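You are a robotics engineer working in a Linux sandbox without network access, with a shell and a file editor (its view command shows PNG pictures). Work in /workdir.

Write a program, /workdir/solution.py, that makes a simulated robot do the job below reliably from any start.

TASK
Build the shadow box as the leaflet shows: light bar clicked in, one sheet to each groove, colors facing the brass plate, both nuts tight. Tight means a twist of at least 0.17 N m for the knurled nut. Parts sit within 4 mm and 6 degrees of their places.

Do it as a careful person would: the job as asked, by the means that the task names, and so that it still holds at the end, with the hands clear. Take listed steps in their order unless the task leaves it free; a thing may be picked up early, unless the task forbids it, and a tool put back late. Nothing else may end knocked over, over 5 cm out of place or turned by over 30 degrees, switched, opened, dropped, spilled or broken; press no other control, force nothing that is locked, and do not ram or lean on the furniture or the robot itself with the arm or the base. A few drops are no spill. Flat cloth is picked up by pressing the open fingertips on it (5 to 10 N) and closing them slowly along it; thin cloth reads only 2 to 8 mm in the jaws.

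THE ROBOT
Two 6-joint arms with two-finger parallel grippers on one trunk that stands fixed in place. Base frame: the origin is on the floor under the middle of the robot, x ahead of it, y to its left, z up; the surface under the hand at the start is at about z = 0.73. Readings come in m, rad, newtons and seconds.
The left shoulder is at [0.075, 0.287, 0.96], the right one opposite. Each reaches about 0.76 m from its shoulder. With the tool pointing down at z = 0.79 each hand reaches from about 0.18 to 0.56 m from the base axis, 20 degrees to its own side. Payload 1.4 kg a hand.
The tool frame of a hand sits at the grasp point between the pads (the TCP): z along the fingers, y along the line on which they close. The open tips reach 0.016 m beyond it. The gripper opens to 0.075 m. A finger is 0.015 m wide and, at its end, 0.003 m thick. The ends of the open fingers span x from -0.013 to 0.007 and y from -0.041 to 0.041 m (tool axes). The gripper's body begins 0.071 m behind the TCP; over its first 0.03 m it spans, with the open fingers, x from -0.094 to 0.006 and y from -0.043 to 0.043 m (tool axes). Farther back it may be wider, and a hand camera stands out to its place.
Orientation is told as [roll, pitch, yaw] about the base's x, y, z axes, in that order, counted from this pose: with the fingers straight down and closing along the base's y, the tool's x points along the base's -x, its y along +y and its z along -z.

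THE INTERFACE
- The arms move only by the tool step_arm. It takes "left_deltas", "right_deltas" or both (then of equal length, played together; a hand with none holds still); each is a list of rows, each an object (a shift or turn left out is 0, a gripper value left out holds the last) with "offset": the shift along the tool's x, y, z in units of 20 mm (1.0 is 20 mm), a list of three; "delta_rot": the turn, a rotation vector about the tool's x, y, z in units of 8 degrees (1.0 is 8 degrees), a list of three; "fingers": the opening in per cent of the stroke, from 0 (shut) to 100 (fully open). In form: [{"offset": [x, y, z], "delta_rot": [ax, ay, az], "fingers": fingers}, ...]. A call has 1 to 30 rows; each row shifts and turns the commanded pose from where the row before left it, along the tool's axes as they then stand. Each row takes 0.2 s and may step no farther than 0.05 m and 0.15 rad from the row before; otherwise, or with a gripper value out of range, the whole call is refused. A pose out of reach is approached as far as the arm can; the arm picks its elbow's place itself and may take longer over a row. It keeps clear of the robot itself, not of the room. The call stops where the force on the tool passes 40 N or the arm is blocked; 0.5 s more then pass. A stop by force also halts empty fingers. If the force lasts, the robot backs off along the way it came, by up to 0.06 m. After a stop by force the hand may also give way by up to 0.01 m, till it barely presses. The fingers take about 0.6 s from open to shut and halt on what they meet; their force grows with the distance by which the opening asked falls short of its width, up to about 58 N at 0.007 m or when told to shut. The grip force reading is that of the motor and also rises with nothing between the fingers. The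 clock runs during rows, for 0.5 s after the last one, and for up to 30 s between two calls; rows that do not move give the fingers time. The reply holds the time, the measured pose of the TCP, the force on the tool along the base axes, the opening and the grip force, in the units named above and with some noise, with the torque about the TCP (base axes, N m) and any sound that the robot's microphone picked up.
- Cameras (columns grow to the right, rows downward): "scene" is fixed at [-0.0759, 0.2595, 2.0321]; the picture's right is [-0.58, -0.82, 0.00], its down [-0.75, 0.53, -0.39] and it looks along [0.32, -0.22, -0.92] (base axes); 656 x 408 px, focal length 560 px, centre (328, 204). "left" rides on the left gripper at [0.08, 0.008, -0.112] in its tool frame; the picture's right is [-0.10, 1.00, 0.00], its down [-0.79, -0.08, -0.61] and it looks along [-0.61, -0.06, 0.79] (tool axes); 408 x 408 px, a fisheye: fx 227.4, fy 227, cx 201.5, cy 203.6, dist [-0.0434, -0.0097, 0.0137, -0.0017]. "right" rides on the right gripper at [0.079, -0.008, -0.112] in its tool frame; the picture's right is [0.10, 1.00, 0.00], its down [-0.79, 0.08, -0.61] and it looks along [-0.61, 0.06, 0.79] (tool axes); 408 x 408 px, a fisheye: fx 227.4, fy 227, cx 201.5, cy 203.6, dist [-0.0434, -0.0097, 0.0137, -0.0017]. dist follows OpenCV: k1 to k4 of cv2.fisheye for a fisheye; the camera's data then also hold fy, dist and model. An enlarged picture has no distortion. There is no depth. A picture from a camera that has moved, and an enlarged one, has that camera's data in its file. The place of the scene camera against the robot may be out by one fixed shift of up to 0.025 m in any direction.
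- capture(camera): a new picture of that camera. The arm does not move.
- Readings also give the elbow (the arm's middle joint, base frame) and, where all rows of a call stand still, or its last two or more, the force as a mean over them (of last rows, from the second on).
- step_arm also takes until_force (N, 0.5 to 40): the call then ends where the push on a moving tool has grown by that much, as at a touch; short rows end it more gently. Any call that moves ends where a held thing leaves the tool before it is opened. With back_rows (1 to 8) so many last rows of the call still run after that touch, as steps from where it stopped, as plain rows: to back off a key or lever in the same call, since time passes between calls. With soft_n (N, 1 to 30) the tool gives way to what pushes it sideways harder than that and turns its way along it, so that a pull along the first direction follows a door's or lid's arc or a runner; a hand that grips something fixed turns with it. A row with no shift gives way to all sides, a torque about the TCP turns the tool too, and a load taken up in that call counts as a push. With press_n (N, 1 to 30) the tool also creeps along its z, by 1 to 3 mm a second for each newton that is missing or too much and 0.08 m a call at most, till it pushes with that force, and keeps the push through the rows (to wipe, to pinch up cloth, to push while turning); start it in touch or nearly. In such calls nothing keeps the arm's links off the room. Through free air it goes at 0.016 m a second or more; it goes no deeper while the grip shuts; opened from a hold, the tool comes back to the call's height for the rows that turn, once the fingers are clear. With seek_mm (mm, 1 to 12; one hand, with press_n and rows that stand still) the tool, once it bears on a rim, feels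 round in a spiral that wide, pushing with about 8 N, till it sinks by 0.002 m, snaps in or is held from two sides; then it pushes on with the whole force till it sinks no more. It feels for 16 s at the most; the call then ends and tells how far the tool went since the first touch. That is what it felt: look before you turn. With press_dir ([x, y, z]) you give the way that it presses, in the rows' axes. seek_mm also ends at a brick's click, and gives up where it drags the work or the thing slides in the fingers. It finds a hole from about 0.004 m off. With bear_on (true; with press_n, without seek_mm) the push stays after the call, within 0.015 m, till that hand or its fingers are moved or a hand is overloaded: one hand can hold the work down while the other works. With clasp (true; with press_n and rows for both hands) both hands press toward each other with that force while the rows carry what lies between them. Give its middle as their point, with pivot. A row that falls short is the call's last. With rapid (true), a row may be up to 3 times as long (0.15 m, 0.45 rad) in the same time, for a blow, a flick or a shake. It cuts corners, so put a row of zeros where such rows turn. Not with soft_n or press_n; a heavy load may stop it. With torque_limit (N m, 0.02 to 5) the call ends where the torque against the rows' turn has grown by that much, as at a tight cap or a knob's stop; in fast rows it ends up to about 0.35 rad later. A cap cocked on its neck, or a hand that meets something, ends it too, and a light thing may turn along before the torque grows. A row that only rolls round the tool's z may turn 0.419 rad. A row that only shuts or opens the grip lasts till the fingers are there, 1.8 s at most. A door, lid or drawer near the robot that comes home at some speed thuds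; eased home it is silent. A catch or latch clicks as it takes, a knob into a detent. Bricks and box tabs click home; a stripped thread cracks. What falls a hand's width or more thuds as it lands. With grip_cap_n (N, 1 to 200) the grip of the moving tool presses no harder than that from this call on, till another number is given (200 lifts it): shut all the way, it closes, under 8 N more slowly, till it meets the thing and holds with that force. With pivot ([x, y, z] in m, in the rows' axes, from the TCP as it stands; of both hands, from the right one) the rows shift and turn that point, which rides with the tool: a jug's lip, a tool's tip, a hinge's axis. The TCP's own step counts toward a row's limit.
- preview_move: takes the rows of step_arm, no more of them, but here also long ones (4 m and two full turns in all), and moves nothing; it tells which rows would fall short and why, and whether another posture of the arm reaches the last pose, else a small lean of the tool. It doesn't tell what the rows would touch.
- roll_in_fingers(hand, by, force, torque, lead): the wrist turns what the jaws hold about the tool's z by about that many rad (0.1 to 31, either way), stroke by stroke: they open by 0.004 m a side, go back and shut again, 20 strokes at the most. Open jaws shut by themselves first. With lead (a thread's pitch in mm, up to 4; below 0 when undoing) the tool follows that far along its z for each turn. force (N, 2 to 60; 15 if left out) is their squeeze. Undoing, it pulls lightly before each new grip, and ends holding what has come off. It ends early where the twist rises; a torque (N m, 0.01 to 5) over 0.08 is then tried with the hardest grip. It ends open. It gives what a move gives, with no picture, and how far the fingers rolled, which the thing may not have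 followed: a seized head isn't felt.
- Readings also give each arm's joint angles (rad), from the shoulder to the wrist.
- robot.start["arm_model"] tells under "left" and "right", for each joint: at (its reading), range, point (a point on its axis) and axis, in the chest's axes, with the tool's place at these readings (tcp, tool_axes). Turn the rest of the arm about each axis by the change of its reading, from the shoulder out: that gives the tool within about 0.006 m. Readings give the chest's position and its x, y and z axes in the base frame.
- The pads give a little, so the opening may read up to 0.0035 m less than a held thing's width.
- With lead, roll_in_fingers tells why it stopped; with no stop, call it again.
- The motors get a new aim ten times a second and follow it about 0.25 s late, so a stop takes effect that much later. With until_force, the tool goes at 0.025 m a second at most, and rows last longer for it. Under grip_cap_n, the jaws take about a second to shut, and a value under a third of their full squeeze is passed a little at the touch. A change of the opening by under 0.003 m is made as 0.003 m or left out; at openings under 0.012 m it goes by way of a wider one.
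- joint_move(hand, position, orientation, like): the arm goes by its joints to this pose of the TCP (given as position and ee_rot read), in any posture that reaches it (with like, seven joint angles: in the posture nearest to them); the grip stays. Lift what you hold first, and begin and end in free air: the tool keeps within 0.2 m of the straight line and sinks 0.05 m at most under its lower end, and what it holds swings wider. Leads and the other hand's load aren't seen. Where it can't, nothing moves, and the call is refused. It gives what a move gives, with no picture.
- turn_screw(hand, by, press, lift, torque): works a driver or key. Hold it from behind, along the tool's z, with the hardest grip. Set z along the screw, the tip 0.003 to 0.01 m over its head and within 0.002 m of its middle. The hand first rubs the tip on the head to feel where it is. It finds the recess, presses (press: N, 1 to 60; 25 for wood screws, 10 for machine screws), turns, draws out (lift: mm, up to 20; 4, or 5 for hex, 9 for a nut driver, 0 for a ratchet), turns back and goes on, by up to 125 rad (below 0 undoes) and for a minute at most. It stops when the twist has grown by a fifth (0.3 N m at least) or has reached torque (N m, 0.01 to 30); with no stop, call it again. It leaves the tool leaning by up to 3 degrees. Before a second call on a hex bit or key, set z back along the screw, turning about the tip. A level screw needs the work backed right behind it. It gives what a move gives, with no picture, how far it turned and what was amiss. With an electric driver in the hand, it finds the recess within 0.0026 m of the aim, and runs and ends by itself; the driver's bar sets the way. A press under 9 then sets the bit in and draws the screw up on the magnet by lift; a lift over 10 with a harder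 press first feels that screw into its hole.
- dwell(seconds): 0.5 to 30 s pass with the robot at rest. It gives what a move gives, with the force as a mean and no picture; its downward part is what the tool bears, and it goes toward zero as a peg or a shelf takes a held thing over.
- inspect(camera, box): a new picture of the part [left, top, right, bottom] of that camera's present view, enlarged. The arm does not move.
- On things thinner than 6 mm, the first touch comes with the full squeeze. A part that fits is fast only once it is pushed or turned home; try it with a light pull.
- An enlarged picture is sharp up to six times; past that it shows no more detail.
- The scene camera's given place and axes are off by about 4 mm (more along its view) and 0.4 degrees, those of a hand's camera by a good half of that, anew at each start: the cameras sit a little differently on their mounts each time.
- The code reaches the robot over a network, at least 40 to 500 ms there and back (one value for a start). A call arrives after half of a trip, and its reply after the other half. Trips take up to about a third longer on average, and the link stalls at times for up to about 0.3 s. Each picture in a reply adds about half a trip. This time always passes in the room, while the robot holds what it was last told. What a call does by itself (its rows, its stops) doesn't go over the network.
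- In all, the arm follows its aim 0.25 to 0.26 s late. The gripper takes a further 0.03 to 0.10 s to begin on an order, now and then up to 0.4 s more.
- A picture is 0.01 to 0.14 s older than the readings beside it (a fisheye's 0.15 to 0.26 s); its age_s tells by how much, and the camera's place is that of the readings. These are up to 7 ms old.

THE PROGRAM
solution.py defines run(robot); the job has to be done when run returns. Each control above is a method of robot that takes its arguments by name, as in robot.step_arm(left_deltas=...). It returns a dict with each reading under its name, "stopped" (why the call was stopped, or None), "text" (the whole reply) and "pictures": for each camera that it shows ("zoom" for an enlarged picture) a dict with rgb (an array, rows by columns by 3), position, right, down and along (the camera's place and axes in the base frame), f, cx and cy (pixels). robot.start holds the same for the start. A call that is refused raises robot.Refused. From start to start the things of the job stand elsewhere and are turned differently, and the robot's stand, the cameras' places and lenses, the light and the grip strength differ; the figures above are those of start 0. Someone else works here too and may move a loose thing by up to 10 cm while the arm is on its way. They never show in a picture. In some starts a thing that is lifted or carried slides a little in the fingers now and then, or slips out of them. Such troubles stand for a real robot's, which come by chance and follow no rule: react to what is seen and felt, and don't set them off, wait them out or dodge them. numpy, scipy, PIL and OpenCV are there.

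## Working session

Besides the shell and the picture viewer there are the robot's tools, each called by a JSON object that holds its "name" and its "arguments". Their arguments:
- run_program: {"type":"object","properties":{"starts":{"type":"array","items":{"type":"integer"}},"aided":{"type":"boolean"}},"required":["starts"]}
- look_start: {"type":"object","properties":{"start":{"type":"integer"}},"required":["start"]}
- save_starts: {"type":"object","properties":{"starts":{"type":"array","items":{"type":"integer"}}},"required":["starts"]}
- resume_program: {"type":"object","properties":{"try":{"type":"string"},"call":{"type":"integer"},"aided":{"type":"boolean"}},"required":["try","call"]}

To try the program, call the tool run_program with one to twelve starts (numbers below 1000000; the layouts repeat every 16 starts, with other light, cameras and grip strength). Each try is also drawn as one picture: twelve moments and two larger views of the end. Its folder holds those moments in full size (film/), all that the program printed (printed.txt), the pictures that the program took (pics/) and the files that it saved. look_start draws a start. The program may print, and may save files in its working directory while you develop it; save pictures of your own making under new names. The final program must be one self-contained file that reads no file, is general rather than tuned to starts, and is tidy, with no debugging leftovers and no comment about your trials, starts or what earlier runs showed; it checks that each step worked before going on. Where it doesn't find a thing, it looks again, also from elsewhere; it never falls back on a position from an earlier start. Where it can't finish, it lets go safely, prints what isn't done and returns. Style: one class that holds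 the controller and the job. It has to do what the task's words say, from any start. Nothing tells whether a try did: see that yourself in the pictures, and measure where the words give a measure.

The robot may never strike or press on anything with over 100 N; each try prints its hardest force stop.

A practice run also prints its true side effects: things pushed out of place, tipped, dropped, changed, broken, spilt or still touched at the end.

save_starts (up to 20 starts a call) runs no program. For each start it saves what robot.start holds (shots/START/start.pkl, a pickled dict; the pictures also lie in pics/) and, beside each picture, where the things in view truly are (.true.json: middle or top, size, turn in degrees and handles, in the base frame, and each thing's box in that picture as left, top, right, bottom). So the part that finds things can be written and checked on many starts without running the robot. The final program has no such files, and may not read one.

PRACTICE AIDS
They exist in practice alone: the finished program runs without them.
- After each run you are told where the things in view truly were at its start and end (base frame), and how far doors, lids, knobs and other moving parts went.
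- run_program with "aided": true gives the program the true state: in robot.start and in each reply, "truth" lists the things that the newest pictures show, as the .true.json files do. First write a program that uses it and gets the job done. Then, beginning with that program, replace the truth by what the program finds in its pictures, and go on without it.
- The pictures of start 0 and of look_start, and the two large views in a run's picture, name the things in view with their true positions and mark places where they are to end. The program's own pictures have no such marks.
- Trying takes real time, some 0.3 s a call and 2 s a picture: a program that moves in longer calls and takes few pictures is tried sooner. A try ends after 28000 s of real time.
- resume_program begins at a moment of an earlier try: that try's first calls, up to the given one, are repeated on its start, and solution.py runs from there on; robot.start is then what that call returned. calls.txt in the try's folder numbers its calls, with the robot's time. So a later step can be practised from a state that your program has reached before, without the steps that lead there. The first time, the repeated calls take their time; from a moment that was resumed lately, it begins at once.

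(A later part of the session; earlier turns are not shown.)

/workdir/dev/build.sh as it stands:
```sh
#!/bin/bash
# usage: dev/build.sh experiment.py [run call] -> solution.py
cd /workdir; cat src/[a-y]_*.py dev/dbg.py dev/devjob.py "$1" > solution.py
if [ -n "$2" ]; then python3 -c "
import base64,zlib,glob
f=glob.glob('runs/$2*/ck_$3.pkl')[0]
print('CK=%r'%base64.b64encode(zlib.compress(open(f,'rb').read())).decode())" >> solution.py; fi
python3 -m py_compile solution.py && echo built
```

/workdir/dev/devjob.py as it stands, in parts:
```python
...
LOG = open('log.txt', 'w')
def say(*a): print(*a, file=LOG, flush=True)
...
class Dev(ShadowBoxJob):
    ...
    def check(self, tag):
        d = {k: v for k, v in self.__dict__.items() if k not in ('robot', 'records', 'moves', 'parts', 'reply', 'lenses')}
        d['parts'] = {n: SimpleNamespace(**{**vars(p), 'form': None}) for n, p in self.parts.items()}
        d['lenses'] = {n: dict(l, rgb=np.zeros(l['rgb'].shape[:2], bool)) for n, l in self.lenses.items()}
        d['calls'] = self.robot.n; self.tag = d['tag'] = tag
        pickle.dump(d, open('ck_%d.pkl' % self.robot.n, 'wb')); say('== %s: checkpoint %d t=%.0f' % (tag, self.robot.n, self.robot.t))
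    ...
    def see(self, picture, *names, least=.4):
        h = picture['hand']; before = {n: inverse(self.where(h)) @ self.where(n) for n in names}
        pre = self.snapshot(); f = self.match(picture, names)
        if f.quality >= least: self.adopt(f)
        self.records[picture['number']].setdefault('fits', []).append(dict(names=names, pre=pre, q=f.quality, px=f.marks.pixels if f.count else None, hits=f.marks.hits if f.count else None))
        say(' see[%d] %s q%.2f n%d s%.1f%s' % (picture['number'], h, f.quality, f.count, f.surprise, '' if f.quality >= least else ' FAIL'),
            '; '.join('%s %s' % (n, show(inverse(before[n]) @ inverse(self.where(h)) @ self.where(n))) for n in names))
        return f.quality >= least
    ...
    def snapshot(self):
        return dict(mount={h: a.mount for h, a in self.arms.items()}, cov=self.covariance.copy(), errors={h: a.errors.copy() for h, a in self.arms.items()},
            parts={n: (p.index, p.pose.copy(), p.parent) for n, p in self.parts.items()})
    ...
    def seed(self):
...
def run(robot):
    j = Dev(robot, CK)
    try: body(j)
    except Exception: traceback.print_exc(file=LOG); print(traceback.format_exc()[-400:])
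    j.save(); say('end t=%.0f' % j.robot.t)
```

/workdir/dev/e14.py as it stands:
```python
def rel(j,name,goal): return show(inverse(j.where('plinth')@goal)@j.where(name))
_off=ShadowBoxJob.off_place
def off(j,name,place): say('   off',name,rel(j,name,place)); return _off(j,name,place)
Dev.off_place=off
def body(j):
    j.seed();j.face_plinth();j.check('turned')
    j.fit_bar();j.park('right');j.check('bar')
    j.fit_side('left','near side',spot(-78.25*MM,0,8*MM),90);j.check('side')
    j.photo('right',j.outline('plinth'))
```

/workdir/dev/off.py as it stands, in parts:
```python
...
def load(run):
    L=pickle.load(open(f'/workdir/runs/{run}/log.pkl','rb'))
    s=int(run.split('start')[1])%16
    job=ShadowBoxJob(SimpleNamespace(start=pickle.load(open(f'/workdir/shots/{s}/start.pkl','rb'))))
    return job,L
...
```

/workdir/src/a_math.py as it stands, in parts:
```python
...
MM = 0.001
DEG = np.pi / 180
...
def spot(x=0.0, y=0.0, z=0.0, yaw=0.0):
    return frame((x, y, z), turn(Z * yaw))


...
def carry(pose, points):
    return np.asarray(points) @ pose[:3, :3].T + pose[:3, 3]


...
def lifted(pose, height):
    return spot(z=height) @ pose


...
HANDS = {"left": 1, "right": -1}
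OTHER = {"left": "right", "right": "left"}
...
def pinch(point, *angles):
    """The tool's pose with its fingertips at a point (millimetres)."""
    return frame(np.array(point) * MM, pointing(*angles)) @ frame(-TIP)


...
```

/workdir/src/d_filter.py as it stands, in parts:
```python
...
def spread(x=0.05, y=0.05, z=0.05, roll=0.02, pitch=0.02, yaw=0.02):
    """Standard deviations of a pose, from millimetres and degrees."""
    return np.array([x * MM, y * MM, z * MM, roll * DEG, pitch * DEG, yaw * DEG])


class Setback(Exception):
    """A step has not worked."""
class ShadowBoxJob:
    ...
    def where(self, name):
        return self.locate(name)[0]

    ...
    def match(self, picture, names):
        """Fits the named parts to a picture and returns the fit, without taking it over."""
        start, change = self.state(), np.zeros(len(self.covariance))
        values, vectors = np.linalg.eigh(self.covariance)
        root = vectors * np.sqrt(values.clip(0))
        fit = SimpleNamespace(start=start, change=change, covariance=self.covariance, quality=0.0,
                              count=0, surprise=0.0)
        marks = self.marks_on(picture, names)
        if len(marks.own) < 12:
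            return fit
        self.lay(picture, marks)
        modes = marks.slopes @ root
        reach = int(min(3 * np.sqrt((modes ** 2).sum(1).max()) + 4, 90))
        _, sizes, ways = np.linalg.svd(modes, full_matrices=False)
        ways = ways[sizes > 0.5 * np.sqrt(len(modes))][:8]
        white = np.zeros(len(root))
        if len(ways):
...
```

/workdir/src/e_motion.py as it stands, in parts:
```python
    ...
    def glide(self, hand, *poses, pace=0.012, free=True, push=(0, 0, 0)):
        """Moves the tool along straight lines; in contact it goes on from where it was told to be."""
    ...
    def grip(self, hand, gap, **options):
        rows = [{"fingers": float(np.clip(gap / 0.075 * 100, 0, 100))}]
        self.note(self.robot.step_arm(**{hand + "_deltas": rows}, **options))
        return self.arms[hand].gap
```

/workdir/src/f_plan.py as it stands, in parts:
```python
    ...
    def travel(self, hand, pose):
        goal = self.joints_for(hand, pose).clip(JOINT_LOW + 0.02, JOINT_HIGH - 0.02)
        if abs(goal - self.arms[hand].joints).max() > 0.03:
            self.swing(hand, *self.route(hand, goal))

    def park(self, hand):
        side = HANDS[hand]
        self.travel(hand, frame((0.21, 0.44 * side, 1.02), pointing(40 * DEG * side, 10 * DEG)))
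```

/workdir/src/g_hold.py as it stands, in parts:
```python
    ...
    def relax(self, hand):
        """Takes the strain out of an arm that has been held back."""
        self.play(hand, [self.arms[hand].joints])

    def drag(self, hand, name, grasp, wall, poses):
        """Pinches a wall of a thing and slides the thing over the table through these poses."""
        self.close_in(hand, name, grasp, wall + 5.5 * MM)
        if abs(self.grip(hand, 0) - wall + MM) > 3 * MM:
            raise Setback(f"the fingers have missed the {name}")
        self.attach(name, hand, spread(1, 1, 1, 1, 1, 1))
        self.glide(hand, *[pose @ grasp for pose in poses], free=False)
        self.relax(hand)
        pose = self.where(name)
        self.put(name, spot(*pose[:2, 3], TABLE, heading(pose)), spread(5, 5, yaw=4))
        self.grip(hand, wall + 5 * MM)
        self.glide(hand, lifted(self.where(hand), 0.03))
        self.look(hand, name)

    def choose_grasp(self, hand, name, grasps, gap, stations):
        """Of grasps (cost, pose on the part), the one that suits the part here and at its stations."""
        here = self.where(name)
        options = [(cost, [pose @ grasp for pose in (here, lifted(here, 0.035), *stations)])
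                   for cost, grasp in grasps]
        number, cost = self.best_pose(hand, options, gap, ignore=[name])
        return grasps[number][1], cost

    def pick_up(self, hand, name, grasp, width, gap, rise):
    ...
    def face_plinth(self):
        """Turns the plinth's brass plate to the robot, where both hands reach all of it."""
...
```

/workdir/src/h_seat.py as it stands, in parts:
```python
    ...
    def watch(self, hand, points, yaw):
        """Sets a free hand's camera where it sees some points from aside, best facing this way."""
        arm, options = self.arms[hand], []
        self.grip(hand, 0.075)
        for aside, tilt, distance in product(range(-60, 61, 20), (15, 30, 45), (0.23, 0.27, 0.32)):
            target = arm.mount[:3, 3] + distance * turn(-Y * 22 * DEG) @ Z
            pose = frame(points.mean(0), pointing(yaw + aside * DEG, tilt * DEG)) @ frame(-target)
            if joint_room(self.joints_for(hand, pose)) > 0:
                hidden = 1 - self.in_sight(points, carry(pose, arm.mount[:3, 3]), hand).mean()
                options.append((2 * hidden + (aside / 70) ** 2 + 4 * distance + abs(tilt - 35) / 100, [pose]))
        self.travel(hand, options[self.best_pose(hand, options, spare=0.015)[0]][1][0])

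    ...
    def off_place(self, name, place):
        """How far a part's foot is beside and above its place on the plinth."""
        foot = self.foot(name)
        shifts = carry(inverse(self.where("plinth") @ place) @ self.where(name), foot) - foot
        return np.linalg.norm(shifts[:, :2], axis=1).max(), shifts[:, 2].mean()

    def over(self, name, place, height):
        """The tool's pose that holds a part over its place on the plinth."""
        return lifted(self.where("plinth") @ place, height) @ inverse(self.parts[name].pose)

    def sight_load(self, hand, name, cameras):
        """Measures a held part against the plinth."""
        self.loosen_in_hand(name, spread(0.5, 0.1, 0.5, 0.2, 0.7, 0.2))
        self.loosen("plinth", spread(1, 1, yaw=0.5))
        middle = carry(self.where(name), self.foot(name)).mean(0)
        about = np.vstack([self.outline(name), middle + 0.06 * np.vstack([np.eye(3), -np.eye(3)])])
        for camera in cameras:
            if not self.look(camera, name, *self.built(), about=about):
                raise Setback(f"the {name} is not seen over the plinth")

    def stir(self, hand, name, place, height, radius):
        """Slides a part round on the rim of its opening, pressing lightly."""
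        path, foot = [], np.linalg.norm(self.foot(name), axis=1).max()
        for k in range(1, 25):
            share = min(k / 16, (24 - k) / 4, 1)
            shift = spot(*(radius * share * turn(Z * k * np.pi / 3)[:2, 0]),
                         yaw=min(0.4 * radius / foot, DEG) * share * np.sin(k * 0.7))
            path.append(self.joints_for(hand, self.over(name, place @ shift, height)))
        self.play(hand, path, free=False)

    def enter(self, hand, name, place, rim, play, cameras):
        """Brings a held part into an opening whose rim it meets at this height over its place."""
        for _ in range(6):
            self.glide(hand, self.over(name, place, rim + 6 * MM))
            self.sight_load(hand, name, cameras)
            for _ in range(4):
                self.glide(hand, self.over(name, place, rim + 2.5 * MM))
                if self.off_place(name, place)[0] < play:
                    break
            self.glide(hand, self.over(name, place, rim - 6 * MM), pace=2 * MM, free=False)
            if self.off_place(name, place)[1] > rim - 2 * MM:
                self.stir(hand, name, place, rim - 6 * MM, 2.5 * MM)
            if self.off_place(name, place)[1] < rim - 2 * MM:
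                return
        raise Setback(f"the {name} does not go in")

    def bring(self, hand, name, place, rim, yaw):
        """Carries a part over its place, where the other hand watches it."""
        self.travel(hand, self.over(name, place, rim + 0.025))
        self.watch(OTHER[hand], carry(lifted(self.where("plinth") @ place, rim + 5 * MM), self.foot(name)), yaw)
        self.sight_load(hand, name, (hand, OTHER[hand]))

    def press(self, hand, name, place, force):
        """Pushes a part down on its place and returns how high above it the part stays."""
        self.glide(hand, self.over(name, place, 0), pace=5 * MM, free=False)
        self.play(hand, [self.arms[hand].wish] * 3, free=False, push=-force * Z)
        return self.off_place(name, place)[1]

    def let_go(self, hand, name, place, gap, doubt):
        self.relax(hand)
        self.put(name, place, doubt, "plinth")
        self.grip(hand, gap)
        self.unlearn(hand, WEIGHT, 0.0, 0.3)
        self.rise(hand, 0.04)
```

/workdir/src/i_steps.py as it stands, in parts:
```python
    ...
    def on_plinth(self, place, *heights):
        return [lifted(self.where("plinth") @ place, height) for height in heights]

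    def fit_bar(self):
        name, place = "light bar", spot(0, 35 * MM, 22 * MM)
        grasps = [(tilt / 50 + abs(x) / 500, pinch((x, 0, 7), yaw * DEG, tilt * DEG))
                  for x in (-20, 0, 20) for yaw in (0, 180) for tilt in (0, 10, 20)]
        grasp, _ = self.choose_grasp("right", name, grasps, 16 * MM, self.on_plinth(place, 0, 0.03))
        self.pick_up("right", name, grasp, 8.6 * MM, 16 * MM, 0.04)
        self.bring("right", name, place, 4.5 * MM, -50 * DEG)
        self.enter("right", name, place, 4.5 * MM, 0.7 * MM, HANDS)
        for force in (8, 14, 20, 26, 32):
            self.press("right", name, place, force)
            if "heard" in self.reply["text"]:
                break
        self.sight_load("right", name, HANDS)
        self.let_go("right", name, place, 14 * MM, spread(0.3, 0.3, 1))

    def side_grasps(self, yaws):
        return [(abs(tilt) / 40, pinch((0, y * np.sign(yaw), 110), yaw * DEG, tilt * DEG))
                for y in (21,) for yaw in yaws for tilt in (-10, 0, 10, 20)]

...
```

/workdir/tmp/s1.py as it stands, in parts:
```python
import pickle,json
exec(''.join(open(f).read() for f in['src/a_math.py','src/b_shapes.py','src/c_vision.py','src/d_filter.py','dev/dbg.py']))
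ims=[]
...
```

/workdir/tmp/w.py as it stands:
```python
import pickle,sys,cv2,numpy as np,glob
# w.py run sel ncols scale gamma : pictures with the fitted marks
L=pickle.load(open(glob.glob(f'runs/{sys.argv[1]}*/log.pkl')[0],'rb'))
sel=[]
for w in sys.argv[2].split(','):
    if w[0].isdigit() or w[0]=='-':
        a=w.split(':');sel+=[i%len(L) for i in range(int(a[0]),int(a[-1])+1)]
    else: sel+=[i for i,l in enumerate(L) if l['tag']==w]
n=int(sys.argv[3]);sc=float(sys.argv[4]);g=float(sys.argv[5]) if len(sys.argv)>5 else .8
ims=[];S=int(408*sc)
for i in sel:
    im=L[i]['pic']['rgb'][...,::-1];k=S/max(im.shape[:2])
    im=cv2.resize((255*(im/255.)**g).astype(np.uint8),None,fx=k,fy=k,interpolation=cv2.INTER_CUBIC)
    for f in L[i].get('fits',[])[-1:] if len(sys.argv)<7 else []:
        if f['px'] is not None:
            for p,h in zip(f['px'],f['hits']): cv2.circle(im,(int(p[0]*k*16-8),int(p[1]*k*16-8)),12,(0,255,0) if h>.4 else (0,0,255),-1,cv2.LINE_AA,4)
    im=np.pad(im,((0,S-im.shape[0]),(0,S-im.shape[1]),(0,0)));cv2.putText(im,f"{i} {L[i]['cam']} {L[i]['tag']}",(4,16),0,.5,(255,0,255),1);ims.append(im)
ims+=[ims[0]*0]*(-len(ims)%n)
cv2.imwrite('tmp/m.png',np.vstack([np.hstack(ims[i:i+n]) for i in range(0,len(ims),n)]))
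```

View /workdir/tmp/m.png

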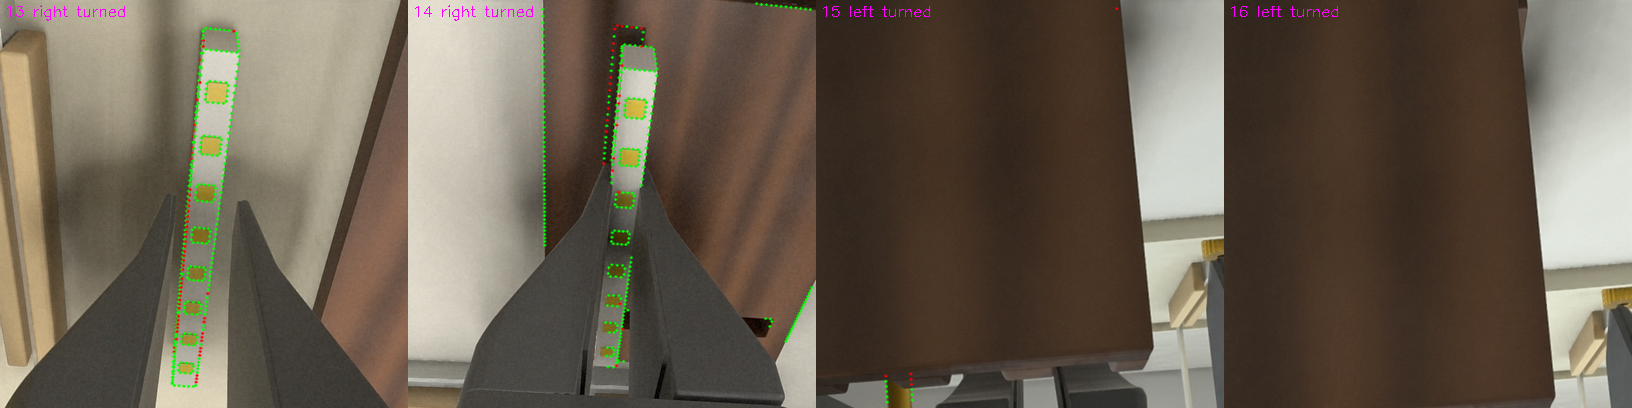

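```bash
cd /workdir; cat > tmp/ed.py <<'E'
import os;os.chdir('/workdir')
def sub(f,a,b,c=1):
    s=open(f).read(); assert a in s,(f,a); open(f,'w').write(s.replace(a,b,c))
def cut(f,a,b,new):
    s=open(f).read();i=s.index(a);k=s.index(b,i) if b else len(s);open(f,'w').write(s[:i]+new+s[k:])
E
python3 - <<'E'
exec(open('/workdir/tmp/ed.py').read())
sub('src/d_filter.py','len(marks.own) < 12','len(marks.own) < 30',2)
sub('src/h_seat.py',"product(range(-60, 61, 20), (15, 30, 45), (0.23, 0.27, 0.32))","product(range(-60, 61, 15), (0, 15, 30, 45), (0.23, 0.28, 0.33))")
sub('src/h_seat.py',"(2 * hidden + (aside / 70) ** 2 + 4 * distance + abs(tilt - 35) / 100, [pose])","(8 * hidden + (aside / 70) ** 2 + 4 * distance - tilt / 100, [pose])")
cut('src/h_seat.py','    def bring(','    def press(','''    def bring(self, hand, name, place, rim, yaw=None):
        """Carries a part over its place; the other hand may watch it, facing the given way."""
        self.travel(hand, self.over(name, place, rim + 0.025))
        self.cameras = [hand]
        if yaw is not None:
            foot = carry(lifted(self.where("plinth") @ place, rim + 8 * MM), self.foot(name))
            self.watch(OTHER[hand], np.linspace(foot, foot.mean(0), 3, endpoint=False).reshape(-1, 3), yaw)
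            self.cameras.append(OTHER[hand])
        self.sight_load(name)

''')
sub('src/h_seat.py',"def sight_load(self, hand, name, cameras):","def sight_load(self, name):")
sub('src/h_seat.py',"for camera in cameras:","for camera in self.cameras:")
sub('src/h_seat.py',"def enter(self, hand, name, place, rim, play, cameras):","def enter(self, hand, name, place, rim, play):")
sub('src/h_seat.py',"self.sight_load(hand, name, cameras)","self.sight_load(name)")
s=open('src/i_steps.py').read().replace(', HANDS)',')').replace('sight_load("right", name','sight_load(name').replace('sight_load(hand, name','sight_load(name').replace(", -50 * DEG)",")");open('src/i_steps.py','w').write(s)
sub('src/g_hold.py',"""free=False)
        self.relax(hand)
        pose = self.where(name)""","""free=False)
        trail = (poses[-1] - self.where(name))[:2, 3].clip(-0.02, 0.02)
        self.glide(hand, spot(*trail) @ poses[-1] @ grasp, free=False)
        self.relax(hand)
        pose = self.where(name)""")
sub('dev/devjob.py',"pre = self.snapshot(); f = self.match(picture, names)","pre = self.snapshot(); f = self.match(picture, names); before = dict(list(before.items())[:2])")
sub('dev/devjob.py',"@ self.where(n))) for n in names))","@ self.where(n))) for n in before), ' '.join('%.2f/%d' % (f.marks.hits[f.marks.part == k].sum() / max(1, (f.marks.part == k).sum()), (f.marks.part == k).sum()) for k in range(len(names))) if f.count and len(names) > 1 else '')")
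sub('dev/devjob.py',"traceback.print_exc(file=LOG); print(traceback.format_exc()[-400:])","tb = traceback.format_exc().split('\\n'); say('\\n'.join([l for l in tb if 'File' in l][-4:] + tb[-2:])); print(tb[-2])")
sub('dev/e14.py',"j.seed();j.face_plinth();j.check('turned')\n","pass\n")
E
dev/build.sh dev/e14.py 018 41
```

```text
built
```

{"name": "resume_program", "arguments": {"try": "018_start14", "call": 41, "aided": true}}

```text
start 14: the program ran to its end; ended at 193 s after 66 calls; force stops 0; side effects: none; picture: runs/019_start14/film.png
truly, at the start (base frame, m): shadow box plinth middle [0.379, -0.006, 0.813], turned 175.0 degrees; grooved side middle [0.284, 0.189, 0.801], turned -89.0 degrees; grooved side middle [0.434, 0.192, 0.801], turned -89.0 degrees; rabbit paper-cut middle [0.359, 0.323, 0.791], turned -89.0 degrees; cat paper-cut middle [0.483, 0.326, 0.791], turned -89.0 degrees; squirrel paper-cut middle [0.235, 0.32, 0.791], turned -89.0 degrees; fir paper-cut middle [0.421, 0.324, 0.791], turned -89.0 degrees; moon paper-cut middle [0.296, 0.322, 0.791], turned -89.0 degrees; front pane middle [0.433, -0.289, 0.791], turned -90.0 degrees; back board middle [0.483, -0.289, 0.791], turned -90.0 degrees; shadow box lid middle [0.271, -0.289, 0.753], turned -90.0 degrees; light bar middle [0.378, -0.289, 0.744], turned -90.0 degrees; knurled nut middle [0.43, -0.178, 0.742], turned 145.0 degrees; knurled nut middle [0.378, -0.39, 0.742], turned 90.0 degrees; woodwork tray middle [0.354, -0.289, 0.742], turned -90.0 degrees; paper-cut tray middle [0.357, 0.285, 0.742], turned -89.0 degrees
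truly, at the end (base frame, m): shadow box plinth middle [0.286, -0.002, 0.813], turned -90.0 degrees; grooved side middle [0.286, 0.076, 0.805], turned -90.0 degrees; grooved side middle [0.434, 0.192, 0.801], turned -89.0 degrees; rabbit paper-cut middle [0.359, 0.323, 0.791], turned -89.0 degrees; cat paper-cut middle [0.483, 0.326, 0.791], turned -89.0 degrees; squirrel paper-cut middle [0.235, 0.32, 0.791], turned -89.0 degrees; fir paper-cut middle [0.421, 0.324, 0.791], turned -89.0 degrees; moon paper-cut middle [0.296, 0.322, 0.791], turned -89.0 degrees; front pane middle [0.433, -0.289, 0.791], turned -90.0 degrees; back board middle [0.483, -0.289, 0.791], turned -90.0 degrees; shadow box lid middle [0.271, -0.289, 0.753], turned -90.0 degrees; light bar middle [0.321, -0.002, 0.762], turned -90.0 degrees; knurled nut middle [0.43, -0.178, 0.742], turned 145.0 degrees; knurled nut middle [0.378, -0.39, 0.742], turned 90.0 degrees; woodwork tray middle [0.354, -0.289, 0.742], turned -90.0 degrees; paper-cut tray middle [0.357, 0.285, 0.742], turned -89.0 degrees
```

```bash
cd /workdir; cut -c1-200 runs/019_start14/log.txt | tail -n +10 | grep -v "grip" | sed 's/ at \[[^]]*\]//'; python3 tmp/w.py 019 -6:-1 3 1.2
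```

```text
 move#51 right rows 16 lag [-3.6 -1.7 -1.   0.1  0.5  0. ] F [-0.8 -1.7 -0.2]
 see[2] right q0.86 n330 s1.6 light bar [ 0.4 -0.2  0. ] [ 0.27 -0.23  0.15]; plinth [-1.2 -1.4 -0.2] [-0.1   0.01  0.1 ] 0.86/199 0.85/131
 move#53 right rows 6 lag [-0.9 -1.6  0.6 -0.4  0.3  0.1] F [-1.8 -1.8 -0.4]
 see[3] right q0.91 n323 s0.7 light bar [-0.  0. -0.] [ 0.08  0.01 -0.02]; plinth [-0.   0.4 -0.1] [-0.07  0.08  0.05] 0.90/198 0.92/125
 move#55 right rows 4 lag [ 0.8 -0.4 -0.   0.  -0.2 -0.1] F [-0.6 -0.6  1.1]
   off light bar [0.4 0.9 7. ] [ 0.21  0.02 -0.12]
 move#56 right rows 2 lag [-0.5  0.3  0.8 -0.1 -0.1  0.2] F [-1.  -0.1 -0.2]
   off light bar [-0.3 -0.5  7.7] [ 0.09 -0.1   0.17]
 move#57 right rows 2 lag [ 0.6  0.1  0.4  0.  -0.2 -0.1] F [-1.4 -0.3  0.1]
   off light bar [-0.2  0.7  7.5] [ 0.21  0.02 -0.06]
 move#58 right rows 2 lag [ 0.4  0.2  0.3  0.2 -0.1 -0. ] F [-0.7  0.1 -0.3]
   off light bar [-0.3  0.4  7.4] [ 0.08  0.19 -0.  ]
 move#59 right rows 5 lag [ 0.4 -0.5  3.1 -0.1  0.   0.1] F [-0.5 -0.9  3.3]
   off light bar [0.6 0.3 1.5] [-0.03 -0.1   0.12]
   off light bar [0.6 0.3 1.5] [-0.03 -0.1   0.12]
 move#60 right rows 1 lag [ 0.5 -0.5  2.7 -0.1  0.   0.1] F [-0.1  0.2 -0.1]
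 move#61 right rows 3 lag [-0.3  0.1  1.   0.  -0.   0.2] F [ 0.  -0.1  6.7]
   off light bar [-0.2 -0.4  1. ] [0.02 0.02 0.17]
 move#62 right rows 1 lag [ 0.5 -0.6  2.3  0.  -0.1  0.1] F [1.  0.8 0.8]
   #63 step_arm: heard: snap
 move#63 right rows 3 lag [-0.9 -0.3 -0.7  0.1 -0.   0.2] F [-0.2  1.2 11.9]
   off light bar [ 0.2 -1.  -0.6] [0.02 0.08 0.17]
 see[4] right q0.85 n298 s1.4 light bar [ 0.1 -0.   0.1] [-0.01  0.    0.01]; plinth [-0.  -1.2 -0.4] [-0.03 -0.01 -0.14] 0.89/173 0.79/125
 move#65 right rows 1 lag [ 1.6 -0.7  1.9 -0.  -0.2 -0.1] F [0.3 1.4 1.6]
 move#67 right rows 8 lag [ 1.5  0.7 -0.6  0.2 -0.3 -0. ] F [ 0.6 -0.9 -1.9]
 move#68 right rows 23 lag [ 1.3 -1.6  0.2 -0.5  0.3  0.2] F [ 1.2 -0.7 -0.1]
== bar: checkpoint 68 t=123
 move#70 left rows 16 lag [ 0.1 -2.3 -0.4  0.1 -0.2 -0.2] F [0.6 1.2 0.8]
 see[5] left q0.86 n252 s0.8 near side [ 0.9  0.4 -0.4] [-0.18 -0.21  0.21] 
 move#72 left rows 6 lag [ 0.7  1.3  0.3 -0.2  0.2  0. ] F [ 0.4 -0.8 -0.3]
 see[6] left q0.75 n325 s2.0 near side [-1.7  0.3  0.1] [-0.13  0.24  0.34] 
 move#74 left rows 7 lag [-0.4 -0.5  0.7 -0.1 -0.3 -0.2] F [0.2 0.1 1.7]
 move#76 left rows 1 lag [ 0.2  0.5  0.3  0.  -0.   0.1] F [-1.4  0.3 -1.1]
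 move#77 left rows 9 lag [ 1.5 -0.4 -1.1 -0.1 -0.1  0.1] F [ 0.2 -0.1 -2.7]
 move#78 left rows 24 lag [ 2.1  2.  -0.   0.  -0.6 -0.1] F [ 1.4 -1.2 -1.2]
 move#80 right rows 23 lag [-0.6 -0.2 -1.9 -0.1 -0.2 -0.3] F [-0.4 -0.5  1.2]
 see[7] left q0.73 n429 s2.3 near side [ 0.3 -0.1 -0.4] [ 0.16 -0.18 -0.05]; plinth [5.4 0.8 2.6] [ 0.19 -0.7   0.23] 0.71/208 0.75/221
 see[8] right q0.89 n980 s3.2 near side [-3.5  1.1  4.5] [ 0.8   0.66 -0.01]; plinth [-3.8  1.9  3. ] [0.6  0.58 0.1 ] 0.91/626 0.85/354
 move#83 left rows 6 lag [ 0.7 -0.4  0.8  0.2  0.   0.1] F [-0.1  0.5 -0.5]
 see[9] left q0.73 n443 s0.8 near side [-0.2 -0.2 -0.1] [-0.09  0.06 -0.01]; plinth [-0.1 -0.5 -0. ] [ 0.02  0.05 -0.02] 0.72/208 0.73/235
 see[10] right q0.88 n978 s2.1 near side [-0.1  0.6  0.3] [ 0.14 -0.02 -0.11]; plinth [-0.2  0.5 -0. ] [-0.04 -0.02 -0.06] 0.90/634 0.83/344
 move#86 left rows 4 lag [-0.5  0.6 -0.2 -0.3  0.3  0.1] F [-0.4 -0.4 -0.8]
   off near side [ 0.  -1.2 20.4] [-0.3  -0.28  0.08]
 move#87 left rows 3 lag [-0.6  0.   0.  -0.1  0.2  0.1] F [-0.7  1.4 -0.9]
   off near side [ 0.3 -1.  20.6] [-0.18 -0.11  0.13]
 move#88 left rows 2 lag [ 1.2 -1.1  1.3 -0.2 -0.2  0.1] F [-1.1  1.3 -0.6]
   off near side [ 1.5  1.5 21.8] [ 0.16 -0.17  0.07]
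 move#89 left rows 3 lag [ 1.3 -1.3  1.2 -0.2 -0.3  0.1] F [ 1.5 -0.2  0.6]
   off near side [ 1.7  1.9 21.6] [ 0.28 -0.18  0.07]
 move#90 left rows 5 lag [ 0.7 -0.5  6.4 -0.1 -0.1  0.1] F [ 1.9 -0.8  5.1]
   off near side [ 0.6  0.9 18.3] [ 0.11 -0.07  0.13]
 move#91 left rows 24 lag [ 0.3 -0.7  6.5 -0.3 -0.2 -0.4] F [-1.4  1.1  1.5]
   off near side [ 1.2  0.7 18.5] [ 0.18 -0.29 -0.38]
 move#92 left rows 4 lag [ 0.8  0.1 -0.8 -0.2  0.   0. ] F [ 0.1 -0.4 -2.8]
 see[11] left q0.75 n478 s2.3 near side [-0.2 -0.8  0.1] [-0.35  0.08 -0.12]; plinth [-1.4  0.9  0.5] [0.11 0.04 0.16] 0.74/208 0.76/270
 see[12] right q0.86 n957 s4.3 near side [ 1.5 -0.4  0.2] [ 0.26 -0.21 -0.05]; plinth [ 1.  -1.1  0.1] [-0.11  0.01 -0.01] 0.87/637 0.85/320
 move#95 left rows 3 lag [ 1.1 -1.5  0.1 -0.1 -0.2  0.3] F [-0.3 -0.3  0.1]
   off near side [ 1.9  1.6 20.6] [ 0.22 -0.1   0.33]
 move#96 left rows 3 lag [-1.2  0.6  0.1  0.1  0.2  0.2] F [ 2.4 -0.9 -1.6]
   off near side [-0.7 -1.6 20.7] [-0.2   0.08  0.16]
 move#97 left rows 3 lag [ 0.4 -0.6  0.8 -0.1 -0.1 -0.1] F [-1.5  0.7 -1. ]
   off near side [ 0.8  0.7 21.2] [ 0.13 -0.09 -0.07]
 move#98 left rows 2 lag [-0.5  0.2 -0.1  0.1  0.1  0. ] F [0.4 0.3 0.6]
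   off near side [-0.4 -0.7 20.5] [-0.09  0.08  0.04]
 move#99 left rows 5 lag [ 0.  -0.1  0.5 -0.2 -0.2 -0.2] F [0.6 0.2 0.2]
   off near side [ 0.5  0.4 12.5] [ 0.17 -0.21 -0.18]
   off near side [ 0.5  0.4 12.5] [ 0.17 -0.21 -0.18]
 move#100 left rows 3 lag [-0.4  0.1  0.4 -0.3 -0.3 -0.2] F [ 1.  -0.9  1.7]
 move#101 left rows 3 lag [ 0.2  0.8 -0.  -0.2 -0.3 -0.2] F [-0.7  0.3  5.4]
   off near side [-0.4  0.8 -0.1] [ 0.28 -0.22 -0.17]
 see[13] left q0.73 n459 s1.5 near side [-0.1  0.1 -0.2] [-0.01  0.09  0.09]; plinth [-0.6  0.9 -0.5] [-0.02  0.01 -0.05] 0.70/200 0.75/259
 see[14] right q0.88 n970 s2.2 near side [ 0.8 -0.5  0.4] [-0.   -0.06 -0.09]; plinth [ 0.7 -0.4  0.1] [-0.07 -0.03 -0.07] 0.88/631 0.88/339
 move#104 left rows 1 lag [-0.6 -0.2  0.9  0.   0.1  0. ] F [-1.9  0.6 -1. ]
 move#106 left rows 8 lag [-0.4  0.6  0.7  0.   0.1  0. ] F [ 0.5  0.  -0.5]
== side: checkpoint 106 t=193
end t=193
```

View /workdir/tmp/m.png

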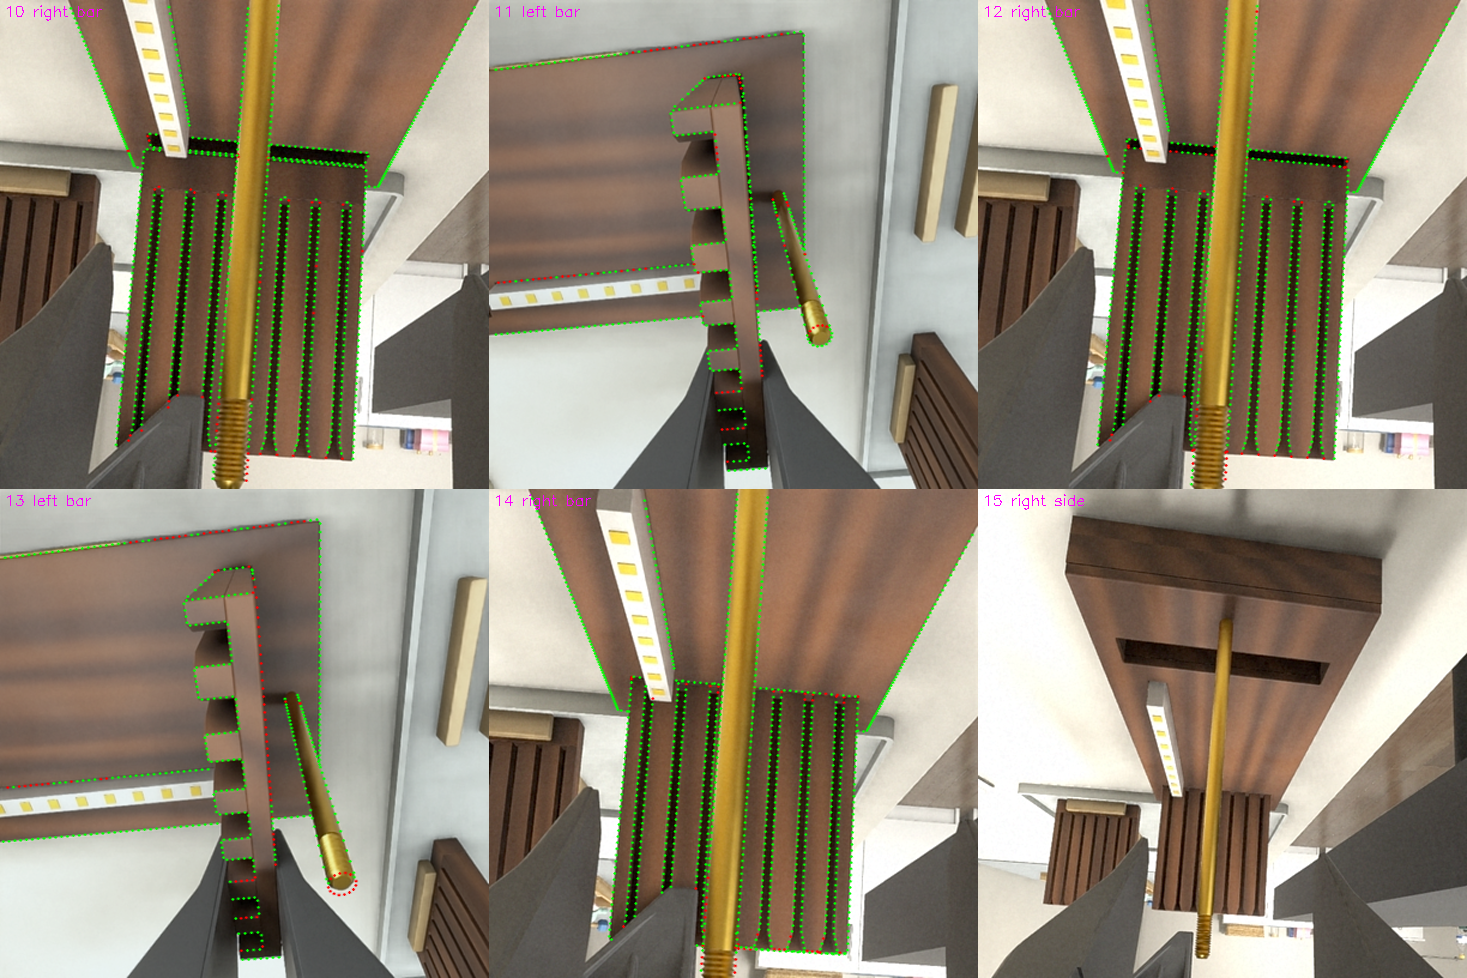

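```bash
cd /workdir; python3 - <<'E'
import pickle,numpy as np
np.set_printoptions(precision=1,suppress=True,linewidth=200,formatter={'float':'{:5.1f}'.format})
M=pickle.load(open('runs/019_start14/moves.pkl','rb'));last={}
for m in M:
    h=m['hand']
    if h in last and (53<=m['call']<=58 or 83<=m['call']<=98):
        print(m['call'],'want',(m['wish']-last[h])*1e3,'got',(m['q']-last[h])*1e3,'aim-q',(m['aim']-m['q'])*1e3,'fr',m['lag'][1:4])
    last[h]=m['q']
E
ls runs/01[2-5]*/servo.pkl
```

```text
53 want [  0.1  47.0  -1.2 -48.3  -1.0   1.3] got [ -0.6  48.0  -4.1 -36.8  -0.6  -0.8] aim-q [  1.1  11.9 -12.9  -8.6   2.1   9.3] fr [  1.0   0.8   0.8]
55 want [ -1.4   7.8   3.7 -20.3  -3.2  -1.1] got [ -2.5   6.6   5.9 -23.9  -0.5  -0.2] aim-q [ -0.9  13.7  -1.9   0.3  -3.1   0.2] fr [  1.0   0.8   0.8]
56 want [  1.1   1.1  -2.2   3.7  -2.6  -1.0] got [  3.7  -0.4  -2.6   5.9  -0.3  -1.4] aim-q [ -0.6   7.0 -15.2   5.8  -4.1   1.4] fr [  1.0   0.8   0.7]
57 want [ -2.6   1.5   0.4  -2.3  -2.3   0.4] got [ -2.6   0.2   0.7  -3.8   0.3   1.6] aim-q [ -4.0  10.3  -6.6  -1.0  -5.2   3.1] fr [  1.0   0.8   0.7]
58 want [ -0.1   1.3  -0.3   1.5  -2.6  -1.2] got [ -0.8  -1.0   1.8  -1.7  -3.5  -1.8] aim-q [  0.4   9.4 -11.4   9.8  -2.5   0.9] fr [  1.0   0.8   0.7]
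83 want [  5.5  29.7  33.3 -59.8 -16.2  13.4] got [  6.0  34.0  23.8 -51.5 -13.6  16.4] aim-q [  4.6   6.4  10.2  -6.5 -13.6   4.5] fr [  1.0   0.9   1.0]
86 want [ -0.7   0.3  18.8 -21.3  -3.4  -2.6] got [ -4.6  -1.0  22.4 -22.4 -10.3  -5.2] aim-q [  3.7  -1.3   1.8  -1.3  -5.6  -1.3] fr [  1.0   0.9   1.0]
87 want [  4.0   1.3  -3.6   1.0   7.1   2.6] got [  3.2   0.3  -1.8   1.4   3.7   4.1] aim-q [  6.5   5.8 -16.9   7.6   2.4   5.5] fr [  1.0   1.0   1.0]
88 want [  0.8   1.0  -1.8  -0.3   3.4  -1.5] got [  0.8   1.2  -8.2   1.6   2.8  -0.3] aim-q [  3.8   3.0  -8.7   2.0   1.2  -3.1] fr [  1.0   1.0   1.0]
89 want [  0.0  -0.2   6.4  -2.0   0.7  -1.2] got [  0.8  -0.7   1.0  -2.0   1.2   0.8] aim-q [  1.7  -4.6   8.7  -1.3  -2.8  -3.2] fr [  1.0   1.0   1.0]
90 want [ -0.5  11.4  25.5 -31.0  -0.5  -1.8] got [ -0.9   3.7   9.4  -9.5  -0.2   0.0] aim-q [  3.3  16.5  21.7 -24.5  -2.5  -2.3] fr [  1.0   1.0   1.0]
91 want [  0.4   7.6  16.2 -21.6  -0.2  -1.8] got [  0.9  -3.1   3.5  -3.8  -2.2  -7.9] aim-q [  2.2  19.6  -1.0 -12.4  -0.1   3.2] fr [  1.0   1.0   1.0]
92 want [ -0.9  -4.4 -16.0  26.1   2.1   5.8] got [ -3.7  -2.6 -15.3  22.0  -0.7   3.3] aim-q [  3.6 -20.2 -14.6  14.2   3.5   9.1] fr [  1.0   1.0   1.1]
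95 want [ -0.4   1.0   8.0  -6.6   6.3   4.7] got [  1.0   3.0   3.6  -8.4   7.3  11.8] aim-q [  0.9  -1.1   9.7   0.3   0.9   0.6] fr [  1.0   1.0   1.0]
96 want [ -1.3  -2.1   4.4   1.8  -0.9  -7.0] got [ -1.4  -3.9   7.2   4.4  -1.9  -4.4] aim-q [ -0.5 -19.1   4.4   9.6  -4.5  -6.9] fr [  1.0   1.0   1.0]
97 want [  0.1   1.8  -2.7  -2.6   1.0  -2.6] got [  0.9   1.0  -5.3  -2.1   1.1  -3.1] aim-q [  1.0   6.5 -11.2  -0.5  -1.1  -5.0] fr [  1.0   1.0   1.0]
98 want [ -0.7   0.8   2.6  -0.6  -0.1   0.5] got [ -0.4   1.0   3.0   0.9   0.1   1.5] aim-q [ -0.1  -1.7   6.4   3.1  -3.7  -0.2] fr [  1.0   1.0   1.0]
runs/013_start14/servo.pkl
runs/015_start14/servo.pkl
```

```bash
cd /workdir; python3 - <<'E'
exec(open('/workdir/tmp/ed.py').read())
cut('src/h_seat.py','    def stir(','    def bring(','''    def enter(self, hand, name, place, rim):
        """Dabs a held part at an opening, whose rim it meets at this height, till it goes in."""
        for attempt in range(28):
            if attempt % 4 == 0:
                self.glide(hand, self.over(name, place, rim + 7 * MM))
                self.sight_load(name)
            self.glide(hand, self.over(name, place, rim + 3.5 * MM))
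            if self.off_place(name, place)[0] < 1.8 * MM:
                self.glide(hand, self.over(name, place, rim - 6 * MM), pace=2 * MM, free=False)
                if self.off_place(name, place)[1] < rim - 2 * MM:
                    return
        raise Setback(f"the {name} does not go in")

''')
sub('src/i_steps.py','4.5 * MM, 0.7 * MM)','4.5 * MM)')
cut('src/i_steps.py','    def side_grasps',None,'''    def take(self, hand, name, grasps, width, gap, place, height):
        """Picks a part up by the grasp that also suits its place, and lifts it by this height."""
        grasp, _ = self.choose_grasp(hand, name, grasps, width + 5 * MM, self.on_plinth(place, 0, height))
        self.pick_up(hand, name, grasp, width, gap, height)

    def take_side(self, hand, name, place, way):
        grasps = [(abs(tilt) / 40, pinch((0, 21 * way, 110), 90 * DEG * way, tilt * DEG))
                  for tilt in (-10, 0, 10, 20)]
        self.take(hand, name, grasps, 14 * MM, 26 * MM, place, 0.05)

    def set_down(self, hand, name, place, gap):
        """Stands a part where the other hand reaches it."""
        self.bring(hand, name, place, 0)
        self.glide(hand, self.over(name, place, 5 * MM))
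        self.glide(hand, self.over(name, place, -4 * MM), pace=2 * MM, free=False)
        self.let_go(hand, name, place, gap, spread(2, 2, yaw=2))
        self.park(hand)

    def fit_side(self, hand, name):
        side = HANDS[hand]
        place = spot(-78.25 * MM * side, 0, 8 * MM, np.pi / 2 * (1 - side))
        if hand == "right":
            halt = spot(0, 0, 26 * MM, -np.pi / 2)
            self.park(hand)
            self.take_side("left", name, halt, 1)
            self.set_down("left", name, halt, 26 * MM)
        self.take_side(hand, name, place, side)
        self.bring(hand, name, place, 18 * MM, 50 * DEG * side)
        self.enter(hand, name, place, 18 * MM)
        for force in (4, 10, 20):
            if self.press(hand, name, place, force) < 1.5 * MM:
                break
        self.sight_load(name)
        self.let_go(hand, name, place, 21 * MM, spread(0.3, 0.3, 0.3, 0.2, 0.7, 0.2))

    def fit_sheet(self, hand, name, groove):
        place = spot(0, (3 - groove) * 14 * MM, 25.5 * MM)
        grasps = [(abs(x) / 500 + tilt / 200, pinch((x, 0, 100), np.pi / 2 * (1 - HANDS[hand]), tilt * DEG))
                  for x in (-30, -15, 0, 15, 30) for tilt in range(0, 41, 5)]
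        self.take(hand, name, grasps, 2.4 * MM, 24 * MM, place, 0.122)
        self.bring(hand, name, place, 114.5 * MM, 45 * DEG * HANDS[hand])
        self.enter(hand, name, place, 114.5 * MM)
        self.glide(hand, self.over(name, place, 2 * MM), pace=6 * MM, free=False)
        self.off_place(name, place)
        self.sight_load(name)
        self.let_go(hand, name, place, 7 * MM, spread(2, 0.5, 0.5, 0.3, 0.3, 0.3))
''')
sub('src/h_seat.py',"self.travel(hand, self.over(name, place, rim + 0.025))","self.travel(hand, self.over(name, place, rim + 0.015))")
cut('dev/e14.py','def body',None,'''def body(j):
    j.fit_side('right','far side');j.check('sides')
    j.park('left');j.fit_sheet('right','back board',0);j.check('back')
    j.park('right');j.fit_sheet('left','moon',1);j.check('moon')
''')
E
cat > tmp/l.sh <<'E'
#!/bin/bash
# l.sh RUN [grep pattern] : short log
cut -c1-190 /workdir/runs/$1*/log.txt | sed 's/ at \[[^]]*\]//; s/  */ /g; s/\[ /[/g; s/ \]/]/g' | grep -E "${2:-see|off|==|File|Setback|Error|end t|step_arm|grip.*N}"
E
chmod +x tmp/l.sh; dev/build.sh dev/e14.py 019 106
```

```text
built
```

{"name": "resume_program", "arguments": {"try": "019_start14", "call": 106, "aided": true}}

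```text
start 14: the program ran to its end; ended at 317 s after 56 calls; force stops 0; side effects: shadow back is still touched; picture: runs/020_start14/film.png
truly, at the start (base frame, m): shadow box plinth middle [0.379, -0.006, 0.813], turned 175.0 degrees; grooved side middle [0.284, 0.189, 0.801], turned -89.0 degrees; grooved side middle [0.434, 0.192, 0.801], turned -89.0 degrees; rabbit paper-cut middle [0.359, 0.323, 0.791], turned -89.0 degrees; cat paper-cut middle [0.483, 0.326, 0.791], turned -89.0 degrees; squirrel paper-cut middle [0.235, 0.32, 0.791], turned -89.0 degrees; fir paper-cut middle [0.421, 0.324, 0.791], turned -89.0 degrees; moon paper-cut middle [0.296, 0.322, 0.791], turned -89.0 degrees; front pane middle [0.433, -0.289, 0.791], turned -90.0 degrees; back board middle [0.483, -0.289, 0.791], turned -90.0 degrees; shadow box lid middle [0.271, -0.289, 0.753], turned -90.0 degrees; light bar middle [0.378, -0.289, 0.744], turned -90.0 degrees; knurled nut middle [0.43, -0.178, 0.742], turned 145.0 degrees; knurled nut middle [0.378, -0.39, 0.742], turned 90.0 degrees; woodwork tray middle [0.354, -0.289, 0.742], turned -90.0 degrees; paper-cut tray middle [0.357, 0.285, 0.742], turned -89.0 degrees
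truly, at the end (base frame, m): shadow box plinth middle [0.286, -0.002, 0.813], turned -90.0 degrees; grooved side middle [0.286, 0.076, 0.805], turned -90.0 degrees; grooved side middle [0.286, -0.08, 0.805], turned 90.0 degrees; rabbit paper-cut middle [0.359, 0.323, 0.791], turned -89.0 degrees; cat paper-cut middle [0.483, 0.326, 0.791], turned -89.0 degrees; squirrel paper-cut middle [0.235, 0.32, 0.791], turned -89.0 degrees; fir paper-cut middle [0.421, 0.324, 0.791], turned -89.0 degrees; moon paper-cut middle [0.296, 0.322, 0.791], turned -89.0 degrees; front pane middle [0.433, -0.289, 0.791], turned -90.0 degrees; back board middle [0.327, 0.0, 0.942], turned -90.0 degrees; shadow box lid middle [0.271, -0.289, 0.753], turned -90.0 degrees; light bar middle [0.321, -0.002, 0.762], turned -90.0 degrees; knurled nut middle [0.43, -0.178, 0.742], turned 145.0 degrees; paper-cut tray middle [0.357, 0.285, 0.742], turned -89.0 degrees; shadow box leaflet middle [0.662, -0.029, 0.863], turned -86.0 degrees; woodwork tray middle [0.354, -0.289, 0.742], turned -90.0 degrees
<run_path>.Setback: the left arm finds no free way
```

```bash
cd /workdir; tmp/l.sh 020; tail -8 runs/020*/log.txt | head -4 | cut -c1-150; python3 tmp/w.py 020 2,5:12 5 .75
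```

```text
 grip left 26.0 -> 26.6 (0 N)
 see[0] left q0.90 n251 s0.9 far side [-3.5 0.7 -0.8] [-0.11 0.07 0.51] 
 see[1] left q0.81 n297 s1.1 far side [0.4 0.9 -0.1] [0.08 -0.08 -0.14] 
 grip left 0.0 -> 13.4 (54 N)
 see[2] left q0.80 n601 s2.0 far side [0.5 -0.7 -0.2] [-0.05 -0.17 0.]; plinth [2.7 -0.7 0.] [-0.17 -0.07 -0.13] 0.79/208 0.81/293 0.82/100
 grip left 26.0 -> 26.6 (0 N)
 grip right 26.0 -> 26.2 (0 N)
 see[3] right q0.73 n251 s0.5 far side [-0.9 0.1 0.3] [-0.07 0.01 0.13] 
 see[4] right q0.77 n253 s1.6 far side [-1.2 1. -0.1] [-0. -0. -0.24] 
 grip right 0.0 -> 13.4 (54 N)
 grip left 75.0 -> 74.9 (0 N)
 see[5] right q0.71 n509 s2.1 far side [-0.4 0.2 0.2] [0.07 0.22 0.08]; plinth [1.2 2.2 0.1] [0.36 -0.12 -0.35] 0.64/253 0.77/255 0.84/1
 see[6] left q0.83 n1226 s3.5 far side [-1.5 1.4 0.7] [-0.22 0.27 -0.06]; plinth [1.5 -1.2 0.5] [-0.02 -0.16 -0.07] 0.85/833 0.84/212 0.70/181
 see[7] right q0.71 n485 s1.2 far side [0.1 -0. -0.] [-0. -0.03 0.]; plinth [-0.5 -1. -0.] [0.02 0.04 -0.03] 0.66/253 0.77/232 0.00/0
 see[8] left q0.82 n1203 s3.5 far side [-0.3 -0.6 0.6] [-0.13 0.06 -0.01]; plinth [0.3 0.9 0.2] [-0. -0.03 -0.] 0.85/827 0.79/193 0.70/183
 off far side [-0.3 -0.3 20.4] [-0.04 0.11 -0.01]
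 off far side [1. 0.5 12.1] [0.1 -0.23 0.21]
 off far side [0.4 0. -0.2] [-0.02 -0.18 0.21]
 see[9] right q0.74 n499 s2.0 far side [0.1 0.3 0.] [0.14 -0.07 0.11]; plinth [-0.5 -0.9 0.6] [-0.02 -0.04 0.05] 0.78/205 0.72/294 0.00/0
 see[10] left q0.84 n1130 s2.9 far side [-0.6 0.6 0.8] [0.02 0.1 -0.1]; plinth [0.4 0.2 0.1] [-0.01 -0.03 -0.13] 0.90/732 0.71/210 0.72/188
 grip right 21.0 -> 20.5 (0 N)
== sides: checkpoint 150 t=286
 grip right 24.0 -> 23.4 (0 N)
 see[11] right q0.83 n188 s0.8 back board [2. -0.7 -0.3] [-1.27 0.02 -0.08] 
 see[12] right q0.88 n183 s0.5 back board [0.3 -0.1 -0.1] [-0.03 -0.04 0.] 
 grip right 0.0 -> 1.3 (54 N)
 grip left 75.0 -> 74.9 (0 N)
 File "solution.py", line 1059, in bring
 File "solution.py", line 1010, in watch
 File "solution.py", line 898, in travel
 File "solution.py", line 893, in route
<run_path>.Setback: the left arm finds no free way
end t=316
 grip left 75.0 -> 74.9 (0 N)
  File "solution.py", line 1059, in bring
  File "solution.py", line 1010, in watch
  File "solution.py", line 898, in travel
```

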